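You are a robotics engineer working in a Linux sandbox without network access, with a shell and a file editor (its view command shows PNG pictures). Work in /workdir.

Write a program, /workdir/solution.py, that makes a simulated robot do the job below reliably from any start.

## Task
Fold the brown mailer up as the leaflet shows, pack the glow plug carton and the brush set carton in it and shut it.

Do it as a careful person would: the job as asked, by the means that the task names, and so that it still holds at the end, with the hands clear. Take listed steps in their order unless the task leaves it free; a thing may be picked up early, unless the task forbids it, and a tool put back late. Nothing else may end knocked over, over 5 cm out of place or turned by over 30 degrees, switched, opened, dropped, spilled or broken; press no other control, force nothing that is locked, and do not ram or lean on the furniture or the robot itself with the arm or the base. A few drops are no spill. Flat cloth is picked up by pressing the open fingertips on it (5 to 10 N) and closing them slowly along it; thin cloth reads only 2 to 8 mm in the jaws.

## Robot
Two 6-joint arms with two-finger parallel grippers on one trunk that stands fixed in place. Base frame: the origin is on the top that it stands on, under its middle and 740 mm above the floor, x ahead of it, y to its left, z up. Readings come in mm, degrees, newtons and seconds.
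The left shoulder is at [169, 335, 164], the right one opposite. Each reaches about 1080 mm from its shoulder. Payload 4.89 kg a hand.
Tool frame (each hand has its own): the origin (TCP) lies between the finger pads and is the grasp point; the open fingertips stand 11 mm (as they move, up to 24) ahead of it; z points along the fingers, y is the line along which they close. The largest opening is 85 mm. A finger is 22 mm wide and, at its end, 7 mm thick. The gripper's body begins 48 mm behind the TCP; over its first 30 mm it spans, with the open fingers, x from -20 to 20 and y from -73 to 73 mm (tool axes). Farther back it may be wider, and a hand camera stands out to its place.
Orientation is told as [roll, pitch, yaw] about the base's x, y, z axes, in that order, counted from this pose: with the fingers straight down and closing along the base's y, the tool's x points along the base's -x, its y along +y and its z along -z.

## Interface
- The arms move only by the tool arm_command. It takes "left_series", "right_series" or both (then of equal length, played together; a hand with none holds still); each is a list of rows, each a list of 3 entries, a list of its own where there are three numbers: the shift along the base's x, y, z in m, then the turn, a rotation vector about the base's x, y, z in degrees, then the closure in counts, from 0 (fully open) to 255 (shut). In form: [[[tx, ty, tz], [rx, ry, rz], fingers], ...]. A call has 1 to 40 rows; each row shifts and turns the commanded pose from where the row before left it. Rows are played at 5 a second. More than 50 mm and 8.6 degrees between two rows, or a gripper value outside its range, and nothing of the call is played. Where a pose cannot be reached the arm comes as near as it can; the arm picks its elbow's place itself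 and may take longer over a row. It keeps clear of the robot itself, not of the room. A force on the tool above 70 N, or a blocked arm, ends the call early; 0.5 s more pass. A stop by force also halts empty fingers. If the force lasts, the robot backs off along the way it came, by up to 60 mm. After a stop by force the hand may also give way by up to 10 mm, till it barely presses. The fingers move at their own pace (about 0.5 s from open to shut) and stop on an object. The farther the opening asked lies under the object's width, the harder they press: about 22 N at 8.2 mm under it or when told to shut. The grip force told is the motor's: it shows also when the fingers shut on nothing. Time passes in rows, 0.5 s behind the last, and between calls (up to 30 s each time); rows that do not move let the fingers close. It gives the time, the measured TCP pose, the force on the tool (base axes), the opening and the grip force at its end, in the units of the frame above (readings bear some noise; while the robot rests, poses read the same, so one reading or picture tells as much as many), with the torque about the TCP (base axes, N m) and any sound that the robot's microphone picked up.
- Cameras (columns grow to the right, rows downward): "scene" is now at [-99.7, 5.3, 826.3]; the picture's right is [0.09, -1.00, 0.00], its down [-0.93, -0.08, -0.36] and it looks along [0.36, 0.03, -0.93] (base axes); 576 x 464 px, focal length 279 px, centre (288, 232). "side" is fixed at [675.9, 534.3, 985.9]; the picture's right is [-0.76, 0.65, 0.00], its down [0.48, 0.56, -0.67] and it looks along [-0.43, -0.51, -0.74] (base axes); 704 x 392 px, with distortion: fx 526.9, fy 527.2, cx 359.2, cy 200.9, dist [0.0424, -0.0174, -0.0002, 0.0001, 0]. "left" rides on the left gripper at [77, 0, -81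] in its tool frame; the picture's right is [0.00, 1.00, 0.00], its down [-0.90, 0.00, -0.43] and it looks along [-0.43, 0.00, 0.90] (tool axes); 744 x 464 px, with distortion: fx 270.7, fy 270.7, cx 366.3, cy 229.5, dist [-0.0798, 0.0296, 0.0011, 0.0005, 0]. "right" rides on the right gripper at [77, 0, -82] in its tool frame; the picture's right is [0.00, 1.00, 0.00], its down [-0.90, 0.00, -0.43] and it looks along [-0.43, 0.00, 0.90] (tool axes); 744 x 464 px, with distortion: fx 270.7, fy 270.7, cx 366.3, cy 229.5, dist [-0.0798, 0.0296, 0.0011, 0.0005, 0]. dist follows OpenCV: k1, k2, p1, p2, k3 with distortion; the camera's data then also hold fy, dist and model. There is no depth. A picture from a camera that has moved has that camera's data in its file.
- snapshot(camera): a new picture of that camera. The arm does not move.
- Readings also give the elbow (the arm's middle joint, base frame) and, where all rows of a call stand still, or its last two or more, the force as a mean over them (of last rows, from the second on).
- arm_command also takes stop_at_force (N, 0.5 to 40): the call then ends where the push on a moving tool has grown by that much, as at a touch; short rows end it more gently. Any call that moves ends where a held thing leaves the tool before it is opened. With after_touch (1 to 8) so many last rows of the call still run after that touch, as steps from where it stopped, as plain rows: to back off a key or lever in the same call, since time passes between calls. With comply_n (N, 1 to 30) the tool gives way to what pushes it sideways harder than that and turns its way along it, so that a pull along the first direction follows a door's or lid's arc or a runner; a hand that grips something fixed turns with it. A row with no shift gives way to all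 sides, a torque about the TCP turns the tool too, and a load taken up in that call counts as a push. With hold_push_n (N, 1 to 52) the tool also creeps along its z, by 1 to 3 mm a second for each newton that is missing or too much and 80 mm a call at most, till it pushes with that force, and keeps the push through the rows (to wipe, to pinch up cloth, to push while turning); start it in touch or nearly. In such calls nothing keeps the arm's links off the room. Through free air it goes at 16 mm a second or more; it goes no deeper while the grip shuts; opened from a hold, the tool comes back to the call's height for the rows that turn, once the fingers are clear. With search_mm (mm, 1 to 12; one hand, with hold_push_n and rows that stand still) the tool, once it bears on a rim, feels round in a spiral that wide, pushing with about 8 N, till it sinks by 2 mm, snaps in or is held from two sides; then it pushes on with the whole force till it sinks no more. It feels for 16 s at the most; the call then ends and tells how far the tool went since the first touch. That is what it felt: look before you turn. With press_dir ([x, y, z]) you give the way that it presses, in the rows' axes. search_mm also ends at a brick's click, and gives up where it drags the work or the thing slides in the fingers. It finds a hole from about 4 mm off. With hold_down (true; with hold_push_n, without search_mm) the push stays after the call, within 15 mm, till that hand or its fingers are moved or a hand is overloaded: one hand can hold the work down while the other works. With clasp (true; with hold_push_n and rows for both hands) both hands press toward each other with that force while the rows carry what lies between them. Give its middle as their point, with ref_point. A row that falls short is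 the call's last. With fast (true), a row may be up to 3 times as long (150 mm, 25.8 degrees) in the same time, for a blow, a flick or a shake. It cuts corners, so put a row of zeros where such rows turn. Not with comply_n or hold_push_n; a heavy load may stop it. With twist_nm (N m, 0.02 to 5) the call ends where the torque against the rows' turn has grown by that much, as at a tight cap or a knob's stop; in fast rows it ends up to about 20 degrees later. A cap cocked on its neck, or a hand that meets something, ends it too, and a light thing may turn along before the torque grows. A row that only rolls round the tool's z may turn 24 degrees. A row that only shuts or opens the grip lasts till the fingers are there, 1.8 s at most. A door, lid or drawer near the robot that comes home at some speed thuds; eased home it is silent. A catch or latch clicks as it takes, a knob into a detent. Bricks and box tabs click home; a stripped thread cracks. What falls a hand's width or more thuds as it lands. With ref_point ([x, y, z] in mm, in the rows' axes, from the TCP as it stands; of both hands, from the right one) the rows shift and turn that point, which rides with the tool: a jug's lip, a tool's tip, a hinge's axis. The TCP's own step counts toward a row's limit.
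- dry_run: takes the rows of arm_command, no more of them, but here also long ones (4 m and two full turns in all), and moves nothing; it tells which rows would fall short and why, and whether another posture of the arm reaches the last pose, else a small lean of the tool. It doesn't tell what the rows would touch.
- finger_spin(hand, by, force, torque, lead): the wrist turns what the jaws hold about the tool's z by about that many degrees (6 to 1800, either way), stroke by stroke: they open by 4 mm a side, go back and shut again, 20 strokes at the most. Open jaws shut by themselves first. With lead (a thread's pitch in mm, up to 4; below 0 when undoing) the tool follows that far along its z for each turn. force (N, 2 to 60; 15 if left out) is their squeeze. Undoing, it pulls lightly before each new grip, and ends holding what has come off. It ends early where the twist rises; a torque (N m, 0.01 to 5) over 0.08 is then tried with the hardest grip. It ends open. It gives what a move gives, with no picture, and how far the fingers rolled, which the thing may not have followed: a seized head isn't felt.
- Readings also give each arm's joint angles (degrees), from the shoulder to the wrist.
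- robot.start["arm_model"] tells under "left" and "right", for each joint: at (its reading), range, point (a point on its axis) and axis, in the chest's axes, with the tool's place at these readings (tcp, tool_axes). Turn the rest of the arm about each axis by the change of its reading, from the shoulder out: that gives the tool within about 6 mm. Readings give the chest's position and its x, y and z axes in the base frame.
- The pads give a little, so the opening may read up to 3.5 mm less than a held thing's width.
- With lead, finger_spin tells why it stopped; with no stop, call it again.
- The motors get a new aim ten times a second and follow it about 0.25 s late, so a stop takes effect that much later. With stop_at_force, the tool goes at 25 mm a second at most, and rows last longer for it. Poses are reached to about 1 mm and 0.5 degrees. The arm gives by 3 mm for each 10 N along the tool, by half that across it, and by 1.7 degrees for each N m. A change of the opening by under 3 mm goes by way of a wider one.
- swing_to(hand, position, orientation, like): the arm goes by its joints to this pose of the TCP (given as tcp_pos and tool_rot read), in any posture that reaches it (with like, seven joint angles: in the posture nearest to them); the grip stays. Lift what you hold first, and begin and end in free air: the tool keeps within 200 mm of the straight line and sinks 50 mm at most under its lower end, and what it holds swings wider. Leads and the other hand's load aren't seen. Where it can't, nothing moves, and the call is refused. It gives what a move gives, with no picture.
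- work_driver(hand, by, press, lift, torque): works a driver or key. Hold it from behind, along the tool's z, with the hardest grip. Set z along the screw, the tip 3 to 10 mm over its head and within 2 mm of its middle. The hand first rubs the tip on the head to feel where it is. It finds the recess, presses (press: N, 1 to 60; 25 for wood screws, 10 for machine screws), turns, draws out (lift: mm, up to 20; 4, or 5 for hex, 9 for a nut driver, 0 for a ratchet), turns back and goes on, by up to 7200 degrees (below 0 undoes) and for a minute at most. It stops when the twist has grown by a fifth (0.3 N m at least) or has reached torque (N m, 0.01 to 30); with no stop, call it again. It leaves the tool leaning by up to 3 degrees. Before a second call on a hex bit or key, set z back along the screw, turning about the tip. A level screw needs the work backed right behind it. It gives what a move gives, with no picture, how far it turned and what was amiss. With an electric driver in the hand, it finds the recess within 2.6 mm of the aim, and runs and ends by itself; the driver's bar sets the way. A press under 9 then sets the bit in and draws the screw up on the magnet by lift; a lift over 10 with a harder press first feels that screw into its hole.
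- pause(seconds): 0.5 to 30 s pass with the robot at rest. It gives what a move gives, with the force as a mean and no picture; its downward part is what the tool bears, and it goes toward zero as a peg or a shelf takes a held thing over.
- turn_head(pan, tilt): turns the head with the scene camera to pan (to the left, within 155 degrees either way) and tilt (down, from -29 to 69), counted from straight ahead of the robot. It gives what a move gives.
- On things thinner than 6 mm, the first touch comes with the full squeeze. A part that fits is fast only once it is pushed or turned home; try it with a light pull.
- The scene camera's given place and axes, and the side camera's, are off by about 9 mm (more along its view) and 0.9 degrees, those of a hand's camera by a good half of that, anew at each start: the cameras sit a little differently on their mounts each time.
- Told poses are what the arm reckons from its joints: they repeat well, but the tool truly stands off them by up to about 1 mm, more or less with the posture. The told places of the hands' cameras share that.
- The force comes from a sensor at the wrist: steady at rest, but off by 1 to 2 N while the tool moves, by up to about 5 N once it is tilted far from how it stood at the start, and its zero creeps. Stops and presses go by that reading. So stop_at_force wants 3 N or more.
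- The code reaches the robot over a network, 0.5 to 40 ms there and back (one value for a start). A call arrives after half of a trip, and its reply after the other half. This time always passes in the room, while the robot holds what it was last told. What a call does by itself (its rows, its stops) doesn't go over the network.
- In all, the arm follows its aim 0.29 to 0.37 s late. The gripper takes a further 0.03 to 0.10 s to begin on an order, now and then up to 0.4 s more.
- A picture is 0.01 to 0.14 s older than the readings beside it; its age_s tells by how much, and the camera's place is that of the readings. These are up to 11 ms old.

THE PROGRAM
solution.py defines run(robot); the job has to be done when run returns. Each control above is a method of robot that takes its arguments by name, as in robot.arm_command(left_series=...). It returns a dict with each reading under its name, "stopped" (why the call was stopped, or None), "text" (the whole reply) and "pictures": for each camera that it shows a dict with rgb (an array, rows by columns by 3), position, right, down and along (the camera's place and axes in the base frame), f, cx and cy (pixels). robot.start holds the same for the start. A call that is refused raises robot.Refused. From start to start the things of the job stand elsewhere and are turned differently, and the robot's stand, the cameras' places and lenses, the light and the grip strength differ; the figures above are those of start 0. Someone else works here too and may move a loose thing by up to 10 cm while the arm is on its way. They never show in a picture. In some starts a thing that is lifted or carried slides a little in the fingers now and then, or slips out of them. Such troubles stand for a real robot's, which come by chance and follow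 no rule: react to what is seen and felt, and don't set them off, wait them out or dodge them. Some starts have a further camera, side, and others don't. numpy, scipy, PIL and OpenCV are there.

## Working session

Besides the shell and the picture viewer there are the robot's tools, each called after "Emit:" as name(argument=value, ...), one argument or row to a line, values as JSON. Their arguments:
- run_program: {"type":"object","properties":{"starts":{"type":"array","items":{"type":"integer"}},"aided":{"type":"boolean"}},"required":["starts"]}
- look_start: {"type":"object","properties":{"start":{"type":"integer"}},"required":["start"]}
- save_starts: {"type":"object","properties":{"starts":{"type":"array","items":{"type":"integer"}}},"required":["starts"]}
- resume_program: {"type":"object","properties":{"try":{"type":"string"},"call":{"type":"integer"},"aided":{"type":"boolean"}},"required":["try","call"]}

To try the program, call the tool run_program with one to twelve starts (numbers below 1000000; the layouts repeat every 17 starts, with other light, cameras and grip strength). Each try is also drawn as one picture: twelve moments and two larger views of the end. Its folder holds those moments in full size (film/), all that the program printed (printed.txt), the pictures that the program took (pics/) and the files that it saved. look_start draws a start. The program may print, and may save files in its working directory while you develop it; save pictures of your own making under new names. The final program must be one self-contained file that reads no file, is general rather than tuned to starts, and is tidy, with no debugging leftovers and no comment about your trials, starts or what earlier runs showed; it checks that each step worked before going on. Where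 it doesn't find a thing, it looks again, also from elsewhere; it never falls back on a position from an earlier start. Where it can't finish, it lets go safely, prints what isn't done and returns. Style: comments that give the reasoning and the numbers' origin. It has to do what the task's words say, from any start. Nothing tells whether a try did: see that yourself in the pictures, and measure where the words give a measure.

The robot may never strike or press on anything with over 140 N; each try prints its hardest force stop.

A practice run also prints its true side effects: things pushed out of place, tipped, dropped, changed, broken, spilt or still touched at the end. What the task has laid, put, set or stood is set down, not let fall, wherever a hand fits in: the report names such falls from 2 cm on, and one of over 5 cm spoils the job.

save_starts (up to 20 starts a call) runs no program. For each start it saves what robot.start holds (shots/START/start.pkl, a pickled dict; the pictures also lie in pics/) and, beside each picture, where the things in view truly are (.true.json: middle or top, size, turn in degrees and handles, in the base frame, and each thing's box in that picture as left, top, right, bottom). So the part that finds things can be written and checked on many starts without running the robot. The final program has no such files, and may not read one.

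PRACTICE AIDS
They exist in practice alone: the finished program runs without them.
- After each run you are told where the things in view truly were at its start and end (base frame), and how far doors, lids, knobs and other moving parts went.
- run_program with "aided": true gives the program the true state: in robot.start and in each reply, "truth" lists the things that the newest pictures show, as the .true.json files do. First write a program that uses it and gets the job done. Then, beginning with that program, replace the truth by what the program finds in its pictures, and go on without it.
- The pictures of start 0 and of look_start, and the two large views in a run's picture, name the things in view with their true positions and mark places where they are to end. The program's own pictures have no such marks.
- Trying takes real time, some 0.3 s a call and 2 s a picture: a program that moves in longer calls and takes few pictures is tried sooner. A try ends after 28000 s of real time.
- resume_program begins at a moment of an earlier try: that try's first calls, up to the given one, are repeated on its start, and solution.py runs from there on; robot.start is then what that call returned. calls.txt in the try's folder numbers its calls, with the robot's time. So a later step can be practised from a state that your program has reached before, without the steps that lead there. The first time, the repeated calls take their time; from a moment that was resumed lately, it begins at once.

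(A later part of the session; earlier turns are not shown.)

```bash
cd /workdir && cat src/a_geom.py src/b_arm.py
```

```text
import contextlib
import itertools
from collections import namedtuple

import cv2
import numpy as np
from scipy import ndimage, sparse
from scipy.sparse.csgraph import dijkstra
from scipy.spatial.transform import Rotation

# ---------------------------------------------------------------- geometry (mm, degrees)

HANDS = ('left', 'right')
OTHER = {'left': 'right', 'right': 'left'}
SIGN = {'left': 1, 'right': -1}
UP = np.array([0., 0., 1.])


def vec(*values):
    return np.array(values, float)


def sind(a):
    return np.sin(np.radians(a))


def cosd(a):
    return np.cos(np.radians(a))


def atand(y, x):
    return np.degrees(np.arctan2(y, x))


def wrap(a):
    return (a + 180) % 360 - 180


def dot(a, b):
    return np.einsum('...i,...i', a, b)


def norm(a):
    return np.sqrt(dot(a, a))


def heading(a):
    return np.stack([cosd(a), sind(a), np.zeros(np.shape(a))], -1)


def turn(rotvec):
    return Rotation.from_rotvec(rotvec, degrees=True).as_matrix()


def steps(first, last, most):
    """Evenly spaced values from first to last, at most `most` apart."""
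    return np.linspace(first, last, int(np.ceil(abs(last - first) / most)) + 1)


# A hand's pose: the TCP, the azimuth on which its camera stands, its lean from the vertical
# (a level vector, in degrees, towards where the wrist goes) and the opening.
Pose = namedtuple('Pose', 'tcp cam lean w')


def tool_axes(cam, lean):
    return turn(np.cross(UP, lean)) @ np.stack([heading(cam), heading(cam - 90), -UP], 1)


def tip_length(w):
    """How far the fingertips stand ahead of the TCP: they swing on links, 11 open to 24 shut."""
    return np.sqrt(57.15 ** 2 - (w / 2 - 5.6) ** 2) - 33.25


class Frame:
    """A frame on the table. With s = -1 its Y is mirrored, so one recipe serves both sides."""

    def __init__(self, x, y, angle, s=1):
        self.origin, self.angle, self.s = vec(x, y, 0), angle, s
        self.place = vec(x, y, angle)
        self.axes = np.stack([heading(angle), s * heading(angle + 90), UP], 1)

    def side(self, s):
        return Frame(*self.place, s)

    def world(self, points):
        return self.origin + np.asarray(points, float) @ self.axes.T

    def local(self, points):
        return (np.asarray(points, float) - self.origin) @ self.axes

    def tip(self, point, cam, w=0, lean=(0, 0), off=(0, 0)):
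        """The pose with the fingertips' middle, or the spot `off` from it (tool x, y), at point."""
        cam, lean = self.angle + self.s * cam, self.axes @ vec(*lean, 0)
        spot = vec(off[0], self.s * off[1], tip_length(w))
        return Pose(self.world(point) - tool_axes(cam, lean) @ spot, cam, lean, w)


HERE = np.zeros((1, 3))


def carried(places, points):
    """The points of a frame, for that frame at each of the places (x, y, angle)."""
    (x, y, angle), (u, v, z) = places.T[..., None], np.asarray(points, float).T
    return np.stack([x + u * cosd(angle) - v * sind(angle), y + u * sind(angle) + v * cosd(angle), z + 0 * x], -1)


def withdrawn(pose, by):
    """The pose drawn back along the fingers."""
    return pose._replace(tcp=pose.tcp - by * tool_axes(pose.cam, pose.lean)[:, 2])


def raised(pose, by):
    return pose._replace(tcp=pose.tcp + by * UP)


# ---------------------------------------------------------------- the mailer
# The blank as measured in pictures of it. Origin: middle of the base, X towards the lid.

CARD = 3.0
Panel = namedtuple('Panel', 'parent hinge azimuth outline')


def make_panels():
    def whole(half):
        return half + [(x, -y) for x, y in half[::-1]]

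    panels = {
        'base': Panel(None, None, None, whole([(-54, 90.5), (54, 90.5)])),
        'front': Panel('base', (-54, 0), 180, whole([(-119, 87), (-54, 87)])),
        'back': Panel('base', (54, 0), 0, whole([(54, 87), (119, 87)])),
        'lid': Panel('back', (119, 0), 0, whole([(119, 80), (224, 80)])),
        'tuck': Panel('lid', (224, 0), 0, whole([(224, 74.5), (270, 74.5), (282, 60)]))}
    ear = [(57.5, 87), (116.5, 87), (115, 113), (101, 137.5), (57.5, 137.5)]
    wing = [(122, 80), (125, 95), (134, 109), (146, 121.5), (165, 135), (198, 135), (217, 80)]
    for s in (1, -1):
        for name, parent, outline in (
                ('front ear', 'front', [(-x, y) for x, y in ear]),
                ('back ear', 'back', ear),
                ('wing', 'lid', wing),
                ('outer', 'base', [(-55.5, 90.5), (55.5, 90.5), (55.5, 155.5), (-55.5, 155.5)]),
                ('top', ('outer', s), [(-55.5, 155.5), (55.5, 155.5), (51.5, 162), (-51.5, 162)]),
                ('inner', ('top', s), [(-51.5, 162), (51.5, 162), (48.5, 225.5), (-48.5, 225.5)])):
            panels[name, s] = Panel(parent, (0, s * outline[0][1]), s * 90, [(x, s * y) for x, y in outline])
    return panels


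PANELS = make_panels()


def placed(folds):
    """Each panel's rotation and shift in the mailer's frame, for these fold angles."""
    places = {'base': (np.eye(3), np.zeros(3))}
    for name, panel in PANELS.items():
        if panel.parent:
            fold = turn(np.cross(heading(panel.azimuth), UP) * folds.get(name, 0))
            hinge = vec(*panel.hinge, CARD / 2)
            rotation, shift = places[panel.parent]
            places[name] = rotation @ fold, rotation @ (hinge - fold @ hinge) + shift
    return places


def rim_points(outline, spacing):
    """Points round a flat outline, and the outward normal at each."""
    points, normals = [], []
    ends = np.array([(*corner, 0) for corner in outline], float)
    for a, b in zip(ends, np.roll(ends, -1, 0)):
        count = int(np.ceil(norm(b - a) / spacing))
        normal = np.cross(b - a, UP) / norm(b - a)
        points += [a + (b - a) * (i + 0.5) / count for i in range(count)]
        normals += [normal * np.sign(normal @ (a - ends.mean(0)))] * count
    return np.array(points), np.array(normals)


def corners(panel):
    return np.pad(PANELS[panel].outline, ((0, 0), (0, 1)))


def card_points(folds, spacing=45):
    """Corners and edge points of all panels, in the mailer's frame."""
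    return np.vstack([np.vstack([rim_points(PANELS[name].outline, spacing)[0], corners(name)]) @ rotation.T + shift
                      for name, (rotation, shift) in placed(folds).items()])
# ---------------------------------------------------------------- the arms' reach
# Link lengths as robot.start['arm_model'] gives them; the radii wrap the links.

ARM_BASE = vec(60, -420, 164)
LINK_RADII = vec(70, 60, 52, 58, 42, 42, 42, 42, 20, 20, 13, 13)
# What the robot's own guard keeps free round each link, as dry runs tell it.
GUARD = vec(28, 25, 25, 22, 18, 22, 0, -8, -8, -8, -8, -8)
GUARDS = np.maximum.outer(GUARD, GUARD)
MAST = (np.array([[(0, 0, 0), (-60, 0, 85), (-10, 0, 100)]], float),
        np.array([[(0, 0, 50), (25, 0, 85), (-165, 0, 700)]], float), vec(45, 30, 24))
Posture = namedtuple('Posture', 'pan elbow roll links')


def posture(hand, pose, places=HERE):
    """The arm's elbow-up posture for the pose, carried to each of the places; its links as capsules."""
    mirror = vec(1, -SIGN[hand], 1)
    axes = tool_axes(pose.cam, pose.lean)
    tcp, ahead, aside = np.moveaxis(carried(places, pose.tcp + np.array([0 * UP, axes[:, 2], axes[:, 0]])) * mirror, 1, 0)
    tz, tx = ahead - tcp, aside - tcp
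    base, flange = ARM_BASE + 0 * tcp, tcp - 242 * tz
    d = flange - base
    pan = atand(d[:, 1], d[:, 0]) - np.degrees(np.arcsin(np.minimum(1, 134 / norm(d[:, :2]))))
    out, across = heading(pan), heading(pan + 90)
    link = np.cross(tz, across)
    link /= norm(link)[:, None]
    wrist2 = flange - 100 * link
    wrist1 = wrist2 - 127 * across
    x, z = dot(wrist1 - base, out), (wrist1 - base)[:, 2]
    bend = np.degrees(np.arccos(np.clip((x * x + z * z - 425 ** 2 - 392 ** 2) / (2 * 425 * 392), -1, 1)))
    rise = (atand(x, z) - atand(392 * sind(bend), 425 + 392 * cosd(bend)))[:, None]
    elbow = base + 425 * (sind(rise) * out + cosd(rise) * UP)
    ty, half = np.cross(tz, tx), pose.w / 2
    knuckles, camera = tcp - 62 * tz, tcp - 90 * tz + 77 * tx
    ends = [(base - 164 * UP, base), (base, base + 150 * across),
            (base + 138 * across, elbow + 138 * across), (elbow, elbow + 150 * across),
            (elbow + 7 * across, wrist1), (wrist1 - 10 * across, wrist2),
            (wrist2 - 15 * link, flange), (flange - 15 * tz, tcp - 100 * tz),
            (knuckles - (42 + half / 4) * ty, knuckles + (42 + half / 4) * ty),
            (camera - 10 * ty, camera + 10 * ty),
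            (tcp + half * ty + 10 * tz, tcp + (half + 15) * ty - 35 * tz),
            (tcp - half * ty + 10 * tz, tcp - (half + 15) * ty - 35 * tz)]
    first, last = (np.stack(end, 1) * mirror for end in zip(*ends))
    roll = atand(dot(np.cross(tx, link), tz), -dot(link, tx))
    return Posture(-SIGN[hand] * pan, bend, roll, (first, last, LINK_RADII))


def gap(one, other, guard=0):
    """The least distance between two sets of capsules."""
    u, v = (one[1] - one[0])[:, :, None], (other[1] - other[0])[:, None]
    w = one[0][:, :, None] - other[0][:, None]
    uu, uv, vv, uw, vw = dot(u, u) + 1e-6, dot(u, v), dot(v, v) + 1e-6, dot(u, w), dot(v, w)
    t = np.clip((uv * vw - vv * uw) / (uu * vv - uv * uv + 1e-6), 0, 1)
    k = np.clip((uv * t + vw) / vv, 0, 1)
    t = np.clip((uv * k - uw) / uu, 0, 1)
    return (norm(w + t[..., None] * u - k[..., None] * v) - one[2][:, None] - other[2] - guard).min((1, 2))


def ball_gap(points, links):
    """The least distance between points and a set of capsules."""
    along, offset = (links[1] - links[0])[:, None], points[:, :, None] - links[0][:, None]
    share = np.clip(dot(offset, along) / dot(along, along), 0, 1)
    return (norm(offset - share[..., None] * along) - links[2]).min((1, 2), initial=np.inf)


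# ---------------------------------------------------------------- moving the hands

class Trouble(Exception):
    """A step did not go as meant."""


def blend(a, b, t):
    """The lean turns along with the camera, so that what the hand carries stays level."""
    cam = a.cam + (b.cam - a.cam) * t
    lean = sum(share * turn((cam - pose.cam) * UP) @ pose.lean for pose, share in ((a, 1 - t), (b, t)))
    return Pose(a.tcp + (b.tcp - a.tcp) * t, cam, lean, b.w)


def rotation_between(a, b):
    return Rotation.from_matrix(tool_axes(b.cam, b.lean) @ tool_axes(a.cam, a.lean).T).as_rotvec(degrees=True)


def unwound(hand, pose):
    """The wrist cannot roll the camera through the way the arm points: count it from there."""
    pan = posture(hand, pose).pan[0]
    return pose._replace(cam=pan + (pose.cam - pan) % 360)


def sampled(hand, way, step, swing):
    """The poses along a way, no more than step mm and swing degrees apart."""
    way = [unwound(hand, pose) for pose in way]
    path = []
    for a, b in zip(way, way[1:]):
        turned = 50 * max(norm(rotation_between(blend(a, b, t), blend(a, b, t + 0.02))) for t in (0, 0.98))
        count = int(max(1, np.ceil(max(norm(b.tcp - a.tcp) / step, turned / swing) - 1e-6)))
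        path += [blend(a, b, i / count) for i in range(1, count + 1)]
    return path


class Hands:
    def __init__(self, robot):
        self.robot, self.reading = robot, robot.start
        self.heard = ''
        self.opening = {h: 0 if self.reading[h + '_finger_force'] > 5 else self.width(h) for h in HANDS}
        self.aim = {h: self.pose(h) for h in HANDS}

    def width(self, hand):
        return self.reading[hand + '_gripper_width']

    def force(self, hand):
        return vec(*self.reading[hand + '_force'])

    def axes(self, hand):
        told = Rotation.from_euler('xyz', self.reading[hand + '_tool_rot'], degrees=True)
        return told.as_matrix() @ np.diag([-1., 1, -1])

    def pose(self, hand):
        axes = self.axes(hand)
        back = -axes[:, 2]
        level = vec(back[0], back[1], 0)
        lean = level * atand(norm(level), back[2]) / max(norm(level), 1e-9)
        camera = turn(-np.cross(UP, lean)) @ axes[:, 0]
        return Pose(vec(*self.reading[hand + '_tcp_pos']), atand(camera[1], camera[0]), lean, self.opening[hand])

    def fingertips(self, hand):
        return self.pose(hand).tcp + tip_length(self.width(hand)) * self.axes(hand)[:, 2]

    def series(self, hand, path):
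        """Rows count from the last aim, from which a loaded arm gives way."""
        return {hand + '_series': [[((pose.tcp - last.tcp) / 1000).tolist(), rotation_between(last, pose).tolist(),
                                    int(round(255 * max(0, 1 - pose.w / 85.2)))]
                                   for last, pose in zip([self.aim[hand], *path], path)]}

    def can(self, hand, *way):
        """Whether the robot's own check lets the hand go this way."""
        path = sampled(hand, [self.aim[hand], *way], 110, 25)
        return 'would fall short' not in self.robot.dry_run(**self.series(hand, path[:40]))['text']

    def play(self, hand, path, **options):
        self.reading = self.robot.arm_command(**self.series(hand, path), **options)
        self.heard += self.reading['text']
        self.opening[hand] = path[-1].w
        self.aim[hand] = path[-1]
        stopped = self.reading['stopped']
        if stopped or 'measured one' in self.reading['text']:
            # Both arms now count from where they stand, so a hand that was pressing must press anew.
            pressed, self.aim = self.aim[OTHER[hand]], {h: self.pose(h) for h in HANDS}
            if norm(pressed.tcp - self.aim[OTHER[hand]].tcp) > 2.5:
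                self.play(OTHER[hand], [pressed])
        return stopped

    def move(self, hand, *way, step=45, swing=8.2):
        """Go through the poses. A call also ends when something comes off the fingers, or at a jolt
        in the hand that holds the work down: then go on."""
        path = sampled(hand, [self.aim[hand], *way], step, swing)
        for _ in range(8):
            part, path = path[:40], path[40:]
            stopped = self.play(hand, part)
            if 'out of reach' in self.reading['text'] and norm(self.pose(hand).tcp - part[-1].tcp) > 12:
                raise Trouble(f'the {hand} arm fell short')
            if stopped:
                if 'left the tool' not in stopped and f'({OTHER[hand]} hand)' not in stopped:
                    raise Trouble(f'the {hand} arm was stopped: {stopped}')
                here = self.pose(hand)
                nearest = int(np.argmin([norm(pose.tcp - here.tcp) for pose in part]))
                path = sampled(hand, [here, part[nearest]], step, swing) + part[nearest + 1:] + path
            if not path:
                return
        raise Trouble(f'the {hand} arm keeps stopping')

    def weigh(self, hand, pose, **pace):
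        """Go to the pose and read the force there: rows that stand still give it as a mean."""
        self.move(hand, pose, pose, pose, pose, **pace)
        return self.force(hand)

    def feel(self, hand, pose, force):
        """Go slowly towards the pose; True if the hand touched something on the way."""
        path = sampled(hand, [self.aim[hand], pose], 5, 8.2)
        return any(self.play(hand, path[i:i + 40], stop_at_force=force) for i in range(0, len(path), 40))

    def grip(self, hand, w):
        self.move(hand, self.aim[hand]._replace(w=w))

    def settle(self, hand):
        """For a hand in free air: count from where it is, which takes out any lasting lag."""
        self.aim[hand] = self.pose(hand)

    def wait(self, seconds):
        self.reading = self.robot.pause(seconds=seconds)
```

```bash
cd /workdir && cat src/c_moves.py
```

```text
# ---------------------------------------------------------------- the hand movements of each fold
# All are given in the mailer's frame, with the working hand on its +Y side.

# A crease springs back to 0.6 of the angle at which it was held for some seconds, so each is
# held at about 152 degrees to stand square afterwards. Only the tuck is spared that: the lid has
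# no latch and stays shut by the friction of the tuck, which must keep its spring.
DWELL = 6
STANDING = {'front': 90, 'back': 91, 'tuck': 15}
EARS = ('back ear', 'front ear')
FLAP = ('outer', 'top', 'inner')
OPEN = {'lid': -25, 'tuck': 58}
EDGE = {'front': 65, 'tuck': 58}


def rest_pose(hand):
    """Out of the other arm's way, looking back at the work: the mat, not the brown floor, is then behind it."""
    return Pose(vec(410, SIGN[hand] * 320, 335), -SIGN[hand] * 120, 50 * heading(SIGN[hand] * 60), 0)


def second_view(hand, middle):
    """Over the blank with the camera turned half round from rest: the two pictures tell its mount's error."""
    return Pose(vec(np.clip(middle[0] + 40, 270, 330), middle[1] / 2 + SIGN[hand] * 50, 310), SIGN[hand] * 90, 0 * UP, 0)


def idle_poses(hand):
    """At rest, or swung outwards so that the other arm can reach in beside this one's foot."""
    s = SIGN[hand]
    return [rest_pose(hand)] + [Pose(vec(60, s * 420, 380) + 370 * heading(s * a), s * (a + 200), 0 * UP, 0) for a in (0, 55, 110)]


def against(f, panel, folds, point, cam, lean=(0, 0)):
    """The shut fingertips (22 x 14 mm) laid against the outside of a panel, at this flat point."""
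    rotation, shift = placed(folds)[panel]
    outward = -rotation[:, 2]
    along = outward @ tool_axes(cam, vec(*lean, 0))
    reach = 11 * abs(along[0]) + 7 * abs(along[1]) + 12 * max(0, along[2])
    return f.tip(rotation @ vec(*point, 0) + shift + reach * outward, cam, 0, lean)


def edge_pose(f, panel, y, cam, u, a=0):
    """The side of the shut fingertips at u from the hinge of a panel's free edge that stands at angle a."""
    hinge, azimuth = {'front': (-54, 180), 'tuck': (224, 0)}[panel]
    out = heading(azimuth)
    point = vec(hinge, y, CARD / 2) + (u * cosd(a) + 0.5 * sind(a)) * out + (u * sind(a) - 0.5 * cosd(a)) * UP
    return f.tip(point, cam, 0, a / 5 * out[:2], off=(-11 * np.sign(cosd(cam - azimuth)), 0))


# The blank's inner corners, where a fingertip cannot slide off, and the way into each.
NOOKS = (((236, 82.5), 225), ((67.5, 145.5), 225), ((-67.5, 145.5), 315))


def push_way(f, nook, direction, length, cam):
    """Shoving the flat blank by an inner corner, the fingertips just clear of the table."""
    spot, inward = vec(*nook[0], 1.2), heading(nook[1])
    start = f.tip(spot - 9 * inward, cam)
    return [raised(start, 40), start, f.tip(spot, cam), f.tip(spot + length * heading(direction), cam)]


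def edge_hold(f, panel, y):
    """On the base, in line with the push on that edge, leaning away from it."""
    return f.tip((30, y, CARD), 90, 0, (8, 0)) if panel == 'front' else f.tip((20, y, CARD), 90, 0, (-10, 0))


def corner_hold(f, cam):
    """On the base's far corner, the fingers wide apart so that the mailer cannot turn under them."""
    return f.tip((25, -62, CARD), cam, 75, (6, 0))


def flap_hold(f, y):
    """On the far side flap, beyond the ears, so that the lid can lie over the base."""
    return f.tip((0, y, CARD), -90, 72, (0, (y + 205) * -0.6))


def slope(panel, folds):
    """The angle between the table and the front wall or the tuck."""
    return sum(folds.get(name, 0) for name in {'front': ('front',), 'tuck': ('back', 'lid', 'tuck')}[panel])


def pinch_pose(f, panel, folds, y, cam, slant, r=24, w=0, aside=0):
    """Pinching the front wall or the tuck at this slant, r from its crease; aside counts outwards."""
    rotation, shift = placed(folds)[panel]
    crease = rotation @ vec(PANELS[panel].hinge[0], y, CARD / 2) + shift
    out = heading(PANELS[panel].azimuth)
    tips = crease + (r * cosd(slant) + aside * sind(slant)) * out + (r * sind(slant) - aside * cosd(slant)) * UP
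    return f.tip(tips, cam, w, (90 - slant) * out[:2])


def catch_way(f, panel, folds, y, cam=90):
    """Down over the panel's free edge. If the panel lies low, the outer finger gets under it and draws it up."""
    slant = np.clip(slope(panel, folds), 62, 110)
    low = EDGE[panel] * sind(max(0, slant - slope(panel, folds)))
    closing = [pinch_pose(f, panel, folds, y, cam, slant, 24 + t * low / 3.5, t * (38 + low / 3), t * 0.55 * low)
               for t in (1, 0.75, 0.5, 0.25, 0)]
    return [withdrawn(closing[0], 65), *closing]


def carry_pose(f, back, cam, r=24):
    """Holding the tuck, with lid and back wall stretched in line at this angle."""
    return pinch_pose(f, 'tuck', {'back': back}, 0, cam, np.interp(back, (0, 28, 80, 115), (62, 88, 92, 104)), r)


def back_sweep(f, cam):
    """The fingertip starts near the tuck's end and climbs: friction then lifts the card instead of
    buckling it. Once the lid is clear of the knuckles it slides down to the wall itself. The hand
    comes down well behind, lest the knuckles meet the tuck end-on."""
    def at(a, r):
        return against(f, 'back', {'back': a}, (54 + r, 10), cam)
    there = [f.tip((262, 10, z), cam) for z in (250, 130)] + [at(a, min(204, 177 + 0.4 * a)) for a in steps(46, 128, 7.5)]
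    there += [at(128, 150), at(128, 100), at(130, 50), at(145, 50), at(170, 50)]
    back = [at(140, 50), at(128, 50), at(126, 200)] + [at(a, 204) for a in steps(118, 78, 8)]
    return there, back + [raised(back[-1], 60)]


def front_sweep(f, cam):
    def at(a):
        return against(f, 'front', {'front': a}, (-54 - max(50, 64 - a / 4), 60), cam, (-15, 6))
    start = f.tip((-134, 60, 7), cam, 0, (-15, 6))
    there = [withdrawn(start, 90), start] + [at(a) for a in steps(22, 161, 10)]
    return there, [at(a) for a in (135, 115, 95, 75)] + [withdrawn(at(70), 60)]


def ear_sweep(f, ear, first=-35):
    """Squaring the walls has bent the ears outwards, the back one to behind the wing, so for that one
    the hand lies low at first."""
    def at(a):
        x, lean = (80, (np.interp(a, (-30, 30), (0, -18)), np.interp(a, (-20, 45), (55, 42)))) if ear == 'back ear' else (-80, (-8, 25))
        return against(f, (ear, 1), {**STANDING, (ear, 1): a}, (x, np.interp(a, (-35, 20), (134, 127))), 180, lean)
    there = [at(a) for a in steps(first - 18, 153, 12)]
    return [withdrawn(there[0], 70), *there], [at(a) for a in (135, 115, 95, 75)] + [withdrawn(at(70), 70)]


def wing_sweep(f):
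    lean = (-32, 35)

    def at(a):
        return against(f, ('wing', 1), {**STANDING, ('wing', 1): a}, (164, 122), 180, lean)
    start = f.tip((88, 130, 112), 180, 0, lean)
    there = [withdrawn(start, 90), start] + [at(a) for a in steps(-20, 153, 12)]
    return there, [at(a) for a in (135, 115, 95, 75)] + [withdrawn(at(70), 70)]


def clamp_pose(f, z=CARD, w=0, tilt=0):
    """Pinching the front wall down at its foot; tilt rocks the mailer about its far side."""
    arm = vec(0, 40.5, z)
    return f.tip(vec(-54, -90.5, 0) + turn(vec(tilt, 0, 0)) @ arm, -90, w, (0, -tilt))


def clamp_way(f):
    """In from the front, where the knuckles pass the tuck."""
    return [f.tip((-90, -50, 130), -90, 32), f.tip((-75, -50, 82), -90, 32), clamp_pose(f, 76, 32), clamp_pose(f, 8, 32)]


def roll_way(f):
    """One finger raises the side flap, tips it over the ears and draws it down inside, the other
    backing the wall. It keeps its place on the card: dragged inwards, a fingertip folds up."""
    def at(y, z, w=30, lean=20, back=7):
        return f.tip((-20, y, z), 180, w, (-6, lean), off=(0, -w / 2 - back))

    def about(y, z, a, r):
        """The spot r from the hinge (y, z) on the outside of card that stands at angle a."""
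        return y + r * cosd(a) + 1.5 * sind(a), z + r * sind(a) - 1.5 * cosd(a)
    enter = [at(245, 110, 0), at(245, 13, 0), at(219, 13, 0)]
    rise = [at(83 + 136 * cosd(a), 136 * sind(a) - 20, 0 if a < 35 else 30) for a in steps(16, 65, 7)]
    rise += [at(*about(90.5, 1.5, a, r)) for a, r in ((72, 108), (80, 103), (88, 100))]
    tip = [at(*about(90.5, 66.5, a, 34), 30, 29 - a / 10) for a in steps(100, 160, 15)]
    tip += [at(*about(84, 67, a, 20.5), w, lean, 0)
            for a, w, lean in ((170, 30, 12), (185, 30, 12), (200, 30, 11), (215, 30, 9), (232, 30, 6))]
    home = [lock_pose(f, 42, 30, 10, 81), lock_pose(f, 34, 34, 22, 80), lock_pose(f, 26, 34, 35, 80)]
    home += [lock_pose(f, z, w, 35, y) for z, w, y in ((26, 27, 83), (27.5, 20, 85), (29, 13, 86.5), (31, 0, 87.3))]
    return enter, rise, tip, home


def lock_pose(f, z, w, lean=35, y=87.3):
    """Astride the side wall, leaning so far that the palm meets its top before the fingertips meet the base."""
    return f.tip((-21 + 1.5 * lean, y, z), 180, w, (-lean, 0))


def rim_hold(f):
    """On the outer half of the far side wall's top, outside the wing's path."""
    return f.tip((5, -92, 68), -90, 0, (0, -15), off=(-3, 0))


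def opening_way(f, folds, y):
    """Holding the tuck, pull the lid back and bend the tuck forward at once; then ease both."""
    def at(lid, tuck):
        return pinch_pose(f, 'tuck', {'back': 89, 'lid': lid}, y, 90, 89 + lid + tuck)
    return ([at(*a) for a in np.linspace((folds['lid'], folds['tuck']), (-62, 110), 9)],
            [at(*a) for a in np.linspace((-55, 100), (-27, 64), 4)])


def fork_pose(f, lid, tuck, r, w):
    """Fingers astride the lid's front corner: the front one on the tuck, r from the corner, and the
    rear one on the lid, as soon as a lean of 25 degrees lets it get there."""
    places = placed({'back': 90, 'lid': lid, 'tuck': tuck})
    tip = places['tuck'][0] @ vec(224 + r, 0, 0) + places['tuck'][1]
    lean = np.degrees(np.arccos(r * sind(tuck) / w)) - lid
    return f.tip(tip, 90, w, (min(lean, 25), 0), off=(0, -w / 2))


def stroke_pose(f, lid):
    """The rear finger strokes the lid towards its front edge as it sinks; the front one passes outside the box."""
    rotation, shift = placed({'back': 90, 'lid': lid})['lid']
    return f.tip(rotation @ vec(np.interp(lid, (68, 82, 94), (185, 198, 204)), 0, 0) + shift, 90, 39, (-13, 0), off=(0, 19.5))


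# Lid angle, tuck angle, r and opening on the way to shut. The tuck's end passes the front wall's top at a
# lid angle of 58 and clears it by 10 mm. The fingers close as the tuck bends, so that the rear one is not
# dragged inwards.
SHUTTING = np.array([(-15, 72, 38, 50), (5, 80, 38, 50), (25, 88, 38, 50), (34, 94, 38, 50), (42, 100, 37, 47),
                     (50, 111, 35, 43), (56, 116, 33, 39), (62, 114, 29, 39), (68, 108, 24, 39)])


def shutting_way(f, folds):
    """From wherever the lid rests: guiding the tuck in, and pressing on till it meets the floor at a lid angle of 93."""
    lid = min(folds['lid'], 80)
    pressing = [stroke_pose(f, a) for a in steps(max(lid, 72), 94, 3)]
    if lid < 64:
        r, w = (np.interp(lid, SHUTTING[:, 0], SHUTTING[:, i]) for i in (2, 3))
        guiding = [fork_pose(f, *corner) for corner in ((lid, folds['tuck'], r, w), *SHUTTING[SHUTTING[:, 0] > lid + 4])]
    else:
        guiding = [stroke_pose(f, lid)]
    return [raised(guiding[0], 60), raised(guiding[0], 10), *guiding[1:]], pressing


Carton = namedtuple('Carton', 'name colour size')
CARTONS = (Carton('glow plug carton', 'yellow', (110, 52, 18)), Carton('brush set carton', 'blue', (78, 48, 19)))


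def carton_grasp(f, carton, cam, lean, shut=False):
    """Across the carton's width, the fingertips 7 mm over the table; f has X along the carton."""
    open_ = f.tip((0, 0, 7 + 11 * sind(abs(lean))), cam, carton.size[1], (lean, 0))
    return open_._replace(w=0 if shut else carton.size[1] + 24)


def carton_corners(carton):
    return vec(*carton.size) * vec((1, 1, 0), (1, -1, 0), (-1, -1, 0), (-1, 1, 0)) / 2


def carton_shove(f, carton, direction, length, cam, lean):
    """The shut fingers push through the carton's middle."""
    ahead = heading(direction)
    touch = -(abs(ahead) @ carton.size / 2 + 9) * ahead + (5 + 11 * sind(norm(lean))) * UP
    start, end = (f.tip(touch + by * ahead, cam, 0, lean) for by in (-12, length))
    return [raised(start, 45), start, end, raised(f.tip(touch + (length - 12) * ahead, cam, 0, lean), 45)]


def pack_pose(f, carton, cam):
    """Holding the carton along the box with its underside at the table's level."""
    return f.tip((0, 0, 7), cam, carton.size[1])._replace(w=0)


# What each step asks of the arms, for the planner: the holding hand's pose, and telling poses of
# the working hand, each with the folds that the mailer has then.

def edge_needs(f, folds, panel, y, cam):
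    poses = [(edge_pose(f, panel, y, cam, EDGE[panel] + beyond, a), {**folds, panel: max(a, 20)}) for beyond, a in ((8, 0), (0, 80))]
    return edge_hold(f, panel, y), poses


def front_edge_needs(f, folds, y, cam):
    return edge_needs(f, folds, 'front', y, cam)


def tuck_edge_needs(f, folds, y, cam):
    return edge_needs(f, folds, 'tuck', y, cam)


def front_needs(f, folds, holding_cam, cam):
    there = front_sweep(f, cam)[0]
    return corner_hold(f, holding_cam), [(there[1], folds), (there[-1], {**folds, 'front': 154})]


def back_needs(f, folds, y, cam):
    there = back_sweep(f, cam)[0]
    poses = [(there[-1], 154), (there[13], 128), (there[1], 60)] + [(carry_pose(f, a, cam), a) for a in (80, 115)]
    return flap_hold(f, y), [(catch_way(f, 'tuck', folds, 0, cam)[1], {**folds, 'back': 15})] + [(pose, {**folds, 'back': a}) for pose, a in poses]


def side_needs(f, folds):
    enter, rise, tip, home = roll_way(f)
    poses = [way[i] for way in (ear_sweep(f, EARS[0])[0], ear_sweep(f, EARS[1])[0], wing_sweep(f)[0]) for i in (1, 9, -1)]
    poses += [tip[4], home[0], lock_pose(f, 1, 0)]
    return clamp_pose(f), [(pose, folds) for pose in poses] + [(pose, {**folds, ('outer', 1): a}) for pose, a in ((enter[1], 12), (rise[4], 45))]


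def open_needs(f, folds, y):
    there = opening_way(f, folds, y)[0]
    return rim_hold(f), [(there[0], folds), (there[-1], {**folds, 'lid': -62, 'tuck': 110})]


def shut_needs(f, folds):
    poses = [(fork_pose(f, *corner), {**folds, 'lid': corner[0], 'tuck': corner[1]}) for corner in [(-25, 62, 38, 50), *SHUTTING[::3]]]
    return rim_hold(f), poses + [(stroke_pose(f, 94), {**folds, 'lid': 90, 'tuck': 90})]


def handle_needs(f, folds, panel, y):
    return None, [(pose, folds) for pose in catch_way(f, panel, folds, y)[3::-3]] + [(withdrawn(catch_way(f, panel, folds, y)[-1], 70), folds)]


def front_handle_needs(f, folds, y):
    return handle_needs(f, folds, 'front', y)


def tuck_handle_needs(f, folds, y):
    return handle_needs(f, folds, 'tuck', y)


# The front wall has a thumb notch in its middle.
OPTIONS = {front_edge_needs: [(y, cam) for y in (28, -28, 58, -58) for cam in (180, 0)],
           tuck_edge_needs: [(y, cam) for y in (0, 42, -42) for cam in (0, 180)],
           front_needs: [(holding_cam, cam) for holding_cam in (0, 180) for cam in (90, 180)],
           back_needs: [(y, cam) for y in (-205, -175) for cam in (90, -90)],
           side_needs: [()], open_needs: [(25,)], shut_needs: [()],
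           front_handle_needs: [(26,), (-26,), (58,), (-58,)], tuck_handle_needs: [(0,), (40,), (-40,)]}
```

```bash
cd /workdir && cat src/d_see.py
```

```text
# ---------------------------------------------------------------- pictures

def colour_masks(rgb):
    """Hues as measured: mat 170-188, card 30-35, yellow carton 38-46, blue carton 215-219."""
    hsv = cv2.cvtColor(cv2.GaussianBlur(rgb, (0, 0), 0.8).astype(np.float32) / 255, cv2.COLOR_RGB2HSV)
    hue, saturation, value = np.moveaxis(hsv, 2, 0)
    return {'mat': (abs(hue - 177) < 22) & (saturation > 0.14),
            'card': (abs(hue - 31) < 14) & (saturation > 0.24) & (saturation < 0.57),
            'white': (saturation < 0.2) & (value > 1.15 * np.median(value)),
            'yellow': (abs(hue - 44) < 12) & (saturation > 0.57),
            'blue': (abs(hue - 220) < 12) & (saturation > 0.42)}


class View:
    """A picture with its camera, its colours and the pixels that the robot itself hides."""

    def __init__(self, name, picture, links, error=np.zeros(6)):
        """error: the shift and turn by which the camera truly sits off its told place."""
        self.name, self.error, rgb = name, error, np.ascontiguousarray(picture['rgb'], np.uint8)
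        self.position, self.shape = vec(*picture['position']), rgb.shape[:2]
        self.axes = np.array([picture[k] for k in ('right', 'down', 'along')], float).T
        self.focal = vec(picture['f'], picture.get('fy', picture['f']))
        self.centre, self.dist = vec(picture['cx'], picture['cy']), picture.get('dist', np.zeros(5))
        self.picture, self.links, self.rgb = picture, links, rgb  # dev
        masks = self.masks = colour_masks(rgb)
        # Red minus blue falls sharply at the card's edge, and hardly at a shadow's.
        self.warmth = cv2.GaussianBlur(rgb[..., 0].astype(np.float32) - rgb[..., 2], (0, 0), 0.7)
        hidden = np.zeros(self.shape, np.uint8)
        for first, last, radius in zip(*links):
            balls = np.linspace(first, last, 30)
            for ball in balls[norm(balls - self.position) > radius + 25]:
                pixels, ahead = self.project(ball + (radius + 8) * BALL, clip=True)
                if ahead.any():
                    cv2.fillConvexPoly(hidden, cv2.convexHull(pixels[ahead].astype(np.int32)), 1)
        clear = masks['clear'] = hidden == 0
        # For or against a thing being in a pixel. Beyond the mat, brown may as well be the floor.
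        mat, table = ndimage.binary_erosion(masks['mat'] & clear), np.zeros(self.shape, np.float32)
        wide = cv2.findNonZero(ndimage.binary_opening(mat, iterations=2).astype(np.uint8))
        if wide is not None:
            cv2.fillConvexPoly(table, cv2.convexHull(wide), 1)
        self.evidence = {'card': masks['card'] * clear * table - mat}
        for colour in ('yellow', 'blue'):
            printed = np.select([masks[colour], masks['mat'] | masks['card']], [1, -1], 0.3) * clear
            self.evidence[colour] = cv2.GaussianBlur(printed.astype(np.float32), (0, 0), 1)

    def project(self, points, clip=False):
        """Pixels of these points, and which are in the picture."""
        local = ((points - self.position) @ self.axes - self.error[:3]) @ turn(self.error[3:])
        ahead = local[..., 2] > 5
        flat = local[..., :2] / np.maximum(local[..., 2:], 5)
        x, y, rr = flat[..., 0], flat[..., 1], np.minimum(dot(flat, flat), 3.5)
        k1, k2, p1, p2, k3 = self.dist
        flat = flat * (1 + rr * (k1 + rr * (k2 + rr * k3)))[..., None]
        flat += np.stack([2 * p1 * x * y + p2 * (rr + 2 * x * x), p1 * (rr + 2 * y * y) + 2 * p2 * x * y], -1)
        pixels = self.centre + self.focal * flat - 0.5
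        size = vec(*self.shape[::-1])
        return pixels, ahead if clip else ahead & ((pixels > 2) & (pixels < size - 3)).all(-1)

    def under(self, image, points):
        """The image's values where these points show; 0 for those outside it."""
        pixels, inside = self.project(points)
        return sample(image, pixels) * inside

    def shows(self, points, colour):
        return self.under(self.masks[colour] & self.masks['clear'], points)


def sample(image, pixels):
    return image[tuple(np.clip(pixels[..., i] + 0.5, 0, image.shape[1 - i] - 1).astype(int) for i in (1, 0))]


BALL = np.array([cosd(up) * heading(a) + sind(up) * UP for up in range(-75, 90, 30) for a in range(0, 360, 30)])


# ---------------------------------------------------------------- fitting the mailer's model to pictures
# A state is the mailer's place, then its fold angles, then each camera's error.

FOLDS = list(PANELS)[1:]
CAMERAS = ('scene', *HANDS)
RIMS = [rim_points(panel.outline, 7) for panel in PANELS.values()]
OWNER = np.concatenate([[i] * len(rim[0]) for i, rim in enumerate(RIMS)])
RIM, OUTWARD = (np.vstack(part) for part in zip(*RIMS))
# For each rim point: on the card's two faces, and 1 mm farther along the rim.
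RIM_MARKS = np.stack([RIM, RIM + CARD * UP, RIM + np.cross(UP, OUTWARD)])


def rim_marks(place, folds):
    rotation, shift = (np.array(part)[OWNER] for part in zip(*placed(folds).values()))
    return Frame(*place).world(np.einsum('nij,...nj->...ni', rotation, RIM_MARKS) + shift)


def face_points(folds):
    """Points spread evenly over the card, in the mailer's frame."""
    grid = [(x, y) for x in steps(-112, 275, 18) for y in steps(-218, 218, 18)]
    return np.array([rotation @ vec(*point, CARD) + shift for name, (rotation, shift) in placed(folds).items() for point in grid
                     if cv2.pointPolygonTest(np.float32(PANELS[name].outline), point, False) > 0])


def silhouette(view, marks):
    mask = np.zeros(view.shape, np.uint8)
    pixels = np.clip(view.project(marks[:2])[0] * 8, -2e4, 2e4).astype(np.int32)
    for i in range(len(PANELS)):
        cv2.fillConvexPoly(mask, cv2.convexHull(pixels[:, OWNER == i].reshape(-1, 2)), 1, shift=3)
    return mask


def support(views, place, folds):
    """The card-coloured area within the model's outline, less all other area there (square cm)."""
    marks = rim_marks(place, folds)
    if marks[0, :, 2].min() < -8:
        return -np.inf
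    return sum(view.evidence['card'][silhouette(view, marks) > 0].sum() * (norm(marks[0].mean(0) - view.position) / view.focal[0]) ** 2
               for view in views) / 100


def searched(views, colour, points, place, reach, swing, spacings):
    """The place within reach and swing of the given one that puts most of the points on the colour,
    and the mean evidence for it."""
    for spacing in spacings:
        shifts = steps(-reach, reach, spacing)
        tried = [place + np.array(list(itertools.product(shifts, shifts, [a]))) for a in steps(-swing, swing, spacing / 2)]
        scores = np.array([sum(view.under(view.evidence[colour], carried(places, points)).mean(1) for view in views) for places in tried])
        place, reach, swing = np.vstack(tried)[scores.argmax()], spacing, spacing
    return place, scores.max()


def mailer_near(views, place, folds, reach, swing):
    return searched(views, 'card', face_points(folds), place, reach, swing, (np.clip(reach / 10, 8, 18), 4))[0]


def carton_in(views, carton, table):
    """The carton's place, or None. Of the patches of its colour on the table, the one that best fills
    its outline and does not reach beyond it."""
    size, found = vec(*carton.size), []
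    rim, outward = rim_points(carton_corners(carton)[:, :2], 12)
    hull = np.vstack([rim - outward, rim - outward + size * UP, rim / 2 + size * UP])
    for patch in blobs(np.any([view.shows(PLAN + size * UP, carton.colour) for view in views], 0) & table, 500)[:4]:
        place, score = searched(views, carton.colour, hull, PLAN[patch].mean(0), 42, 90, (14, 5, 1.5))
        filling, beyond = (max(view.shows(carried(place[None], points), carton.colour).mean() for view in views)
                           for points in (0.7 * rim + size * UP, rim + 30 * outward))
        if filling > 0.25 and beyond < 0.25 and score > 0.25:
            found.append((score, place))
    return max(found, key=lambda one: one[0])[1] if found else None


def in_box(view, f, carton):
    """Whether the box holds a patch of the carton's colour as large as a tenth of its top."""
    floor = f.world([(x, y, 30) for x in steps(-44, 44, 4) for y in steps(-76, 76, 4)])
    in_box.share = 16 * view.shows(floor, carton.colour).sum() / (carton.size[0] * carton.size[1])  # dev
    return 16 * view.shows(floor, carton.colour).sum() > carton.size[0] * carton.size[1] / 10


def edges(view, marks, reach):
    """For the rim points on the model's outline, the card's edge within reach (pixels) in the picture:
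    each point's face and number, its outward normal, and how far out the edge is on that normal."""
    pixels, inside = view.project(marks)
    along = pixels[2] - pixels[0]
    normal = along[:, ::-1] * (1, -1) / np.maximum(norm(along), 1e-6)[:, None]
    mask, distance = silhouette(view, marks), norm(marks[0] - view.position)
    normal *= np.where(sample(mask, pixels[0] + 4 * normal), -1, 1)[:, None]
    face = (dot(pixels[1] - pixels[0], normal) > 0).astype(int)
    start = pixels[face, np.arange(len(face))]
    free = ~sample(mask, start + vec(1.6, 3, 5)[:, None, None] * normal).any(0)
    index = np.flatnonzero(free & inside[0] & (norm(along) > 0.2 * view.focal[0] / distance))
    start, normal = start[index], normal[index]
    offsets = steps(-reach - 1, reach + 1, 0.25)
    lines = start[:, None] + offsets[:, None] * normal[:, None]
    profile = ndimage.map_coordinates(view.warmth, np.moveaxis(lines, 2, 0)[::-1], order=1, mode='nearest')
    fall = profile[:, :-8] - profile[:, 8:]
    best = np.argmax(fall, 1)
    found = start + offsets[4 + best, None] * normal
    inner, outer = found - 3 * normal, found + 3 * normal
    good = (fall.max(1) > 14) & (abs(offsets[4 + best]) < reach)
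    good &= sample(view.masks['card'], inner) & sample(view.masks['mat'], outer)
    return face[index][good], index[good], normal[good], dot(found, normal)[good]


def fitted(views, state, given, spread):
    """Gauss-Newton on the outline's edges; spread is how far each figure may be off the given one.
    Returns the state and the number of edge points that it explains."""
    def marks(state):
        for view in views:
            view.error = state[-18:].reshape(3, 6)[CAMERAS.index(view.name)]
        return rim_marks(state[:3], dict(zip(FOLDS, state[3:])))

    def misses(state):
        points = marks(state)
        return np.concatenate([dot(view.project(points[face, index])[0], normal) - out
                               for view, (face, index, normal, out) in zip(views, found)])
    free = np.eye(len(state))[spread > 0]
    for reach in (10, 7, 5, 4, 3, 3):
        points = marks(state)
        found = [edges(view, points, reach) for view in views]
        for _ in range(2):
            miss = misses(state)
            slopes = np.array([(misses(state + 0.05 * unit) - miss) / 0.05 for unit in free])
            weighted, prior = slopes / (1 + (4 * miss / reach) ** 2), (free @ spread) ** -2.0
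            inverse = np.linalg.inv(weighted @ slopes.T + np.diag(prior))
            state = state - inverse @ (weighted @ miss + prior * (free @ (state - given))) @ free
    return state, int((abs(misses(state)) < 1).sum())


def blank_in(views, table):
    """Roughly where the flat blank lies; a part of it may be under an arm."""
    card = np.any([view.under(view.evidence['card'], PLAN) > 0 for view in views], 0) & table
    patches = blobs(ndimage.binary_opening(card, iterations=2), 8000)
    if not patches:
        raise Trouble('the mailer was not found')
    return mailer_near(views, PLAN[patches[0]].mean(0), {}, 170, 180)


def calibrated(views, place):
    """The flat blank's place and the cameras' errors, whose spreads are those that the robot's data name.
    Each camera starts from the shift that it shows on its own."""
    flat, errors = np.zeros(len(FOLDS)), []
    for name in CAMERAS:
        own = [view for view in views if view.name == name][-1:]
        errors += [(place - mailer_near(own, place, {}, 48, 4)) * (1, 1, 0) @ own[0].axes, np.zeros(3)]
    spread = np.concatenate([(30, 30, 10), flat, (5, 5, 12, 0.5, 0.5, 0.5), (3, 3, 8, 0.3, 0.3, 0.3) * 2])
    state, given = np.concatenate([place, flat, *errors]), np.concatenate([place, flat, np.zeros(18)])
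    for _ in range(2):
        state, edge_count = fitted(views, state, given, spread)
    if edge_count < 500:
        raise Trouble("the blank's outline was not found")
    calibrated.n = edge_count  # dev
    return state[:3], state[-18:]


def refolded(views, place, folds):
    """Try each crease at other angles. It takes a clear gain to leave the angle that is expected."""
    for name in FOLDS:
        angles = np.array([folds[name], *range(-30, 131, 10)])
        scores = np.array([support(views, place, {**folds, name: a}) for a in angles])
        folds = {**folds, name: angles[np.argmax(scores - 6 * (angles != angles[0]) - abs(angles - angles[0]) / 10)]}
    return folds


def mailer_in(views, place, folds, errors):
    """The mailer's place and folds, starting from the expected ones; None if no outline fits.
    Somebody may have moved it by 100 mm, or a slide gone wrong, so the search widens twice."""
    spread = np.concatenate([(10, 10, 5), np.full(len(FOLDS), 4), np.zeros(18)])
    for reach, swing in ((16, 6), (130, 45), (300, 180)):
        found = mailer_near(views, place, folds, reach, swing), folds
        for _ in range(2):
            state = np.concatenate([found[0], list(found[1].values()), errors])
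            state, edge_count = fitted(views, state, state, spread)
            found = state[:3], refolded(views, state[:3], dict(zip(FOLDS, state[3:].round())))
        marks = rim_marks(*found)
        covered = np.concatenate([view.evidence['card'][silhouette(view, marks) > 0] for view in views])
        mailer_in.stats = edge_count, (covered < 0).sum() / max(1, (covered > 0).sum())  # dev
        if edge_count > 60 and (covered < 0).sum() < 0.025 * (covered > 0).sum():
            return found


# ---------------------------------------------------------------- the table and what stands on it

CELL = 5
CORNER = vec(-500, -850, 0)
PLAN = CORNER + CELL * np.moveaxis(np.indices((270, 340, 1)), 0, -1)[:, :, 0]


def seen(views, colour):
    return np.any([view.shows(PLAN, colour) for view in views], 0)


def filled(points):
    """The convex hull of these points, on the plan."""
    mask = np.zeros(PLAN.shape[:2], np.uint8)
    cells = np.round((points - CORNER)[:, 1::-1] / CELL).astype(np.int32)
    return cv2.fillConvexPoly(mask, cv2.convexHull(cells), 1) > 0


def blobs(mask, least):
    """The patches of a plan mask that are larger than `least` square millimetres, largest first."""
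    labels, count = ndimage.label(mask)
    sizes = np.bincount(labels.ravel())
    return [labels == i for i in sorted(range(1, count + 1), key=lambda i: -sizes[i]) if sizes[i] * CELL ** 2 > least]


def grown(mask, by):
    return ndimage.distance_transform_edt(~mask) * CELL <= by


def lookup(field, points):
    cells = np.round((points - CORNER) / CELL).astype(int)
    return field[tuple(np.clip(cells[..., i], 0, n - 1) for i, n in enumerate(field.shape))]


class Room:
    """Where the table ends and how far everything else is from any point above it."""

    def __init__(self, views):
        self.mat = ndimage.binary_opening(seen(views, 'mat'), iterations=2)
        near = [patch for patch in blobs(self.mat, 8000) if norm(PLAN[patch]).min() < 600]
        if not near:
            raise Trouble('the table was not found')
        table = filled(PLAN[np.any(near, 0)])
        self.inside = CELL * (ndimage.distance_transform_edt(table) - ndimage.distance_transform_edt(~table))
        self.height = self.arranged = self.flat = self.free = None

    def furnish(self, views, covered):
        """covered: the part of the plan that the mailer and the cartons cover."""
        self.height = np.zeros(covered.shape)
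        strange = seen(views, 'clear') & ~seen(views, 'mat') & ~grown(covered, 15) & (self.inside > 25)
        # The leaflet leans back from its foot by 36 degrees; the other things count as 110 mm high.
        sheets = blobs(ndimage.binary_opening(strange & seen(views, 'white')), 3000)
        if sheets:
            pieces = [sheet for sheet in sheets if norm(PLAN[sheet].mean(0) - PLAN[sheets[0]].mean(0)) < 380]
            leaflet = filled(PLAN[np.any(pieces, 0)])
            self.height = np.minimum(ndimage.distance_transform_edt(leaflet) * CELL * 1.38, 270)
            strange &= ~grown(leaflet, 25)
        for patch in blobs(ndimage.binary_opening(strange, iterations=3), 1500):
            self.height[patch] = 110
        self.arrange([])

    def arrange(self, footprints, blank=None):
        """Work the distances out anew, with cartons and the flat blank on these parts of the plan."""
        height = np.max([self.height] + [25 * footprint for footprint in footprints], 0)
        taken = height > 0 if blank is None else (height > 0) | blank
        self.flat = CELL * ndimage.distance_transform_edt(~taken) - CELL / 2
        if not np.array_equal(height, self.arranged):
            solid = height[..., None] > CELL * np.arange(66)
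            self.free = CELL * ndimage.distance_transform_edt(~solid).astype(np.float32) - CELL / 2
        self.arranged = height
```

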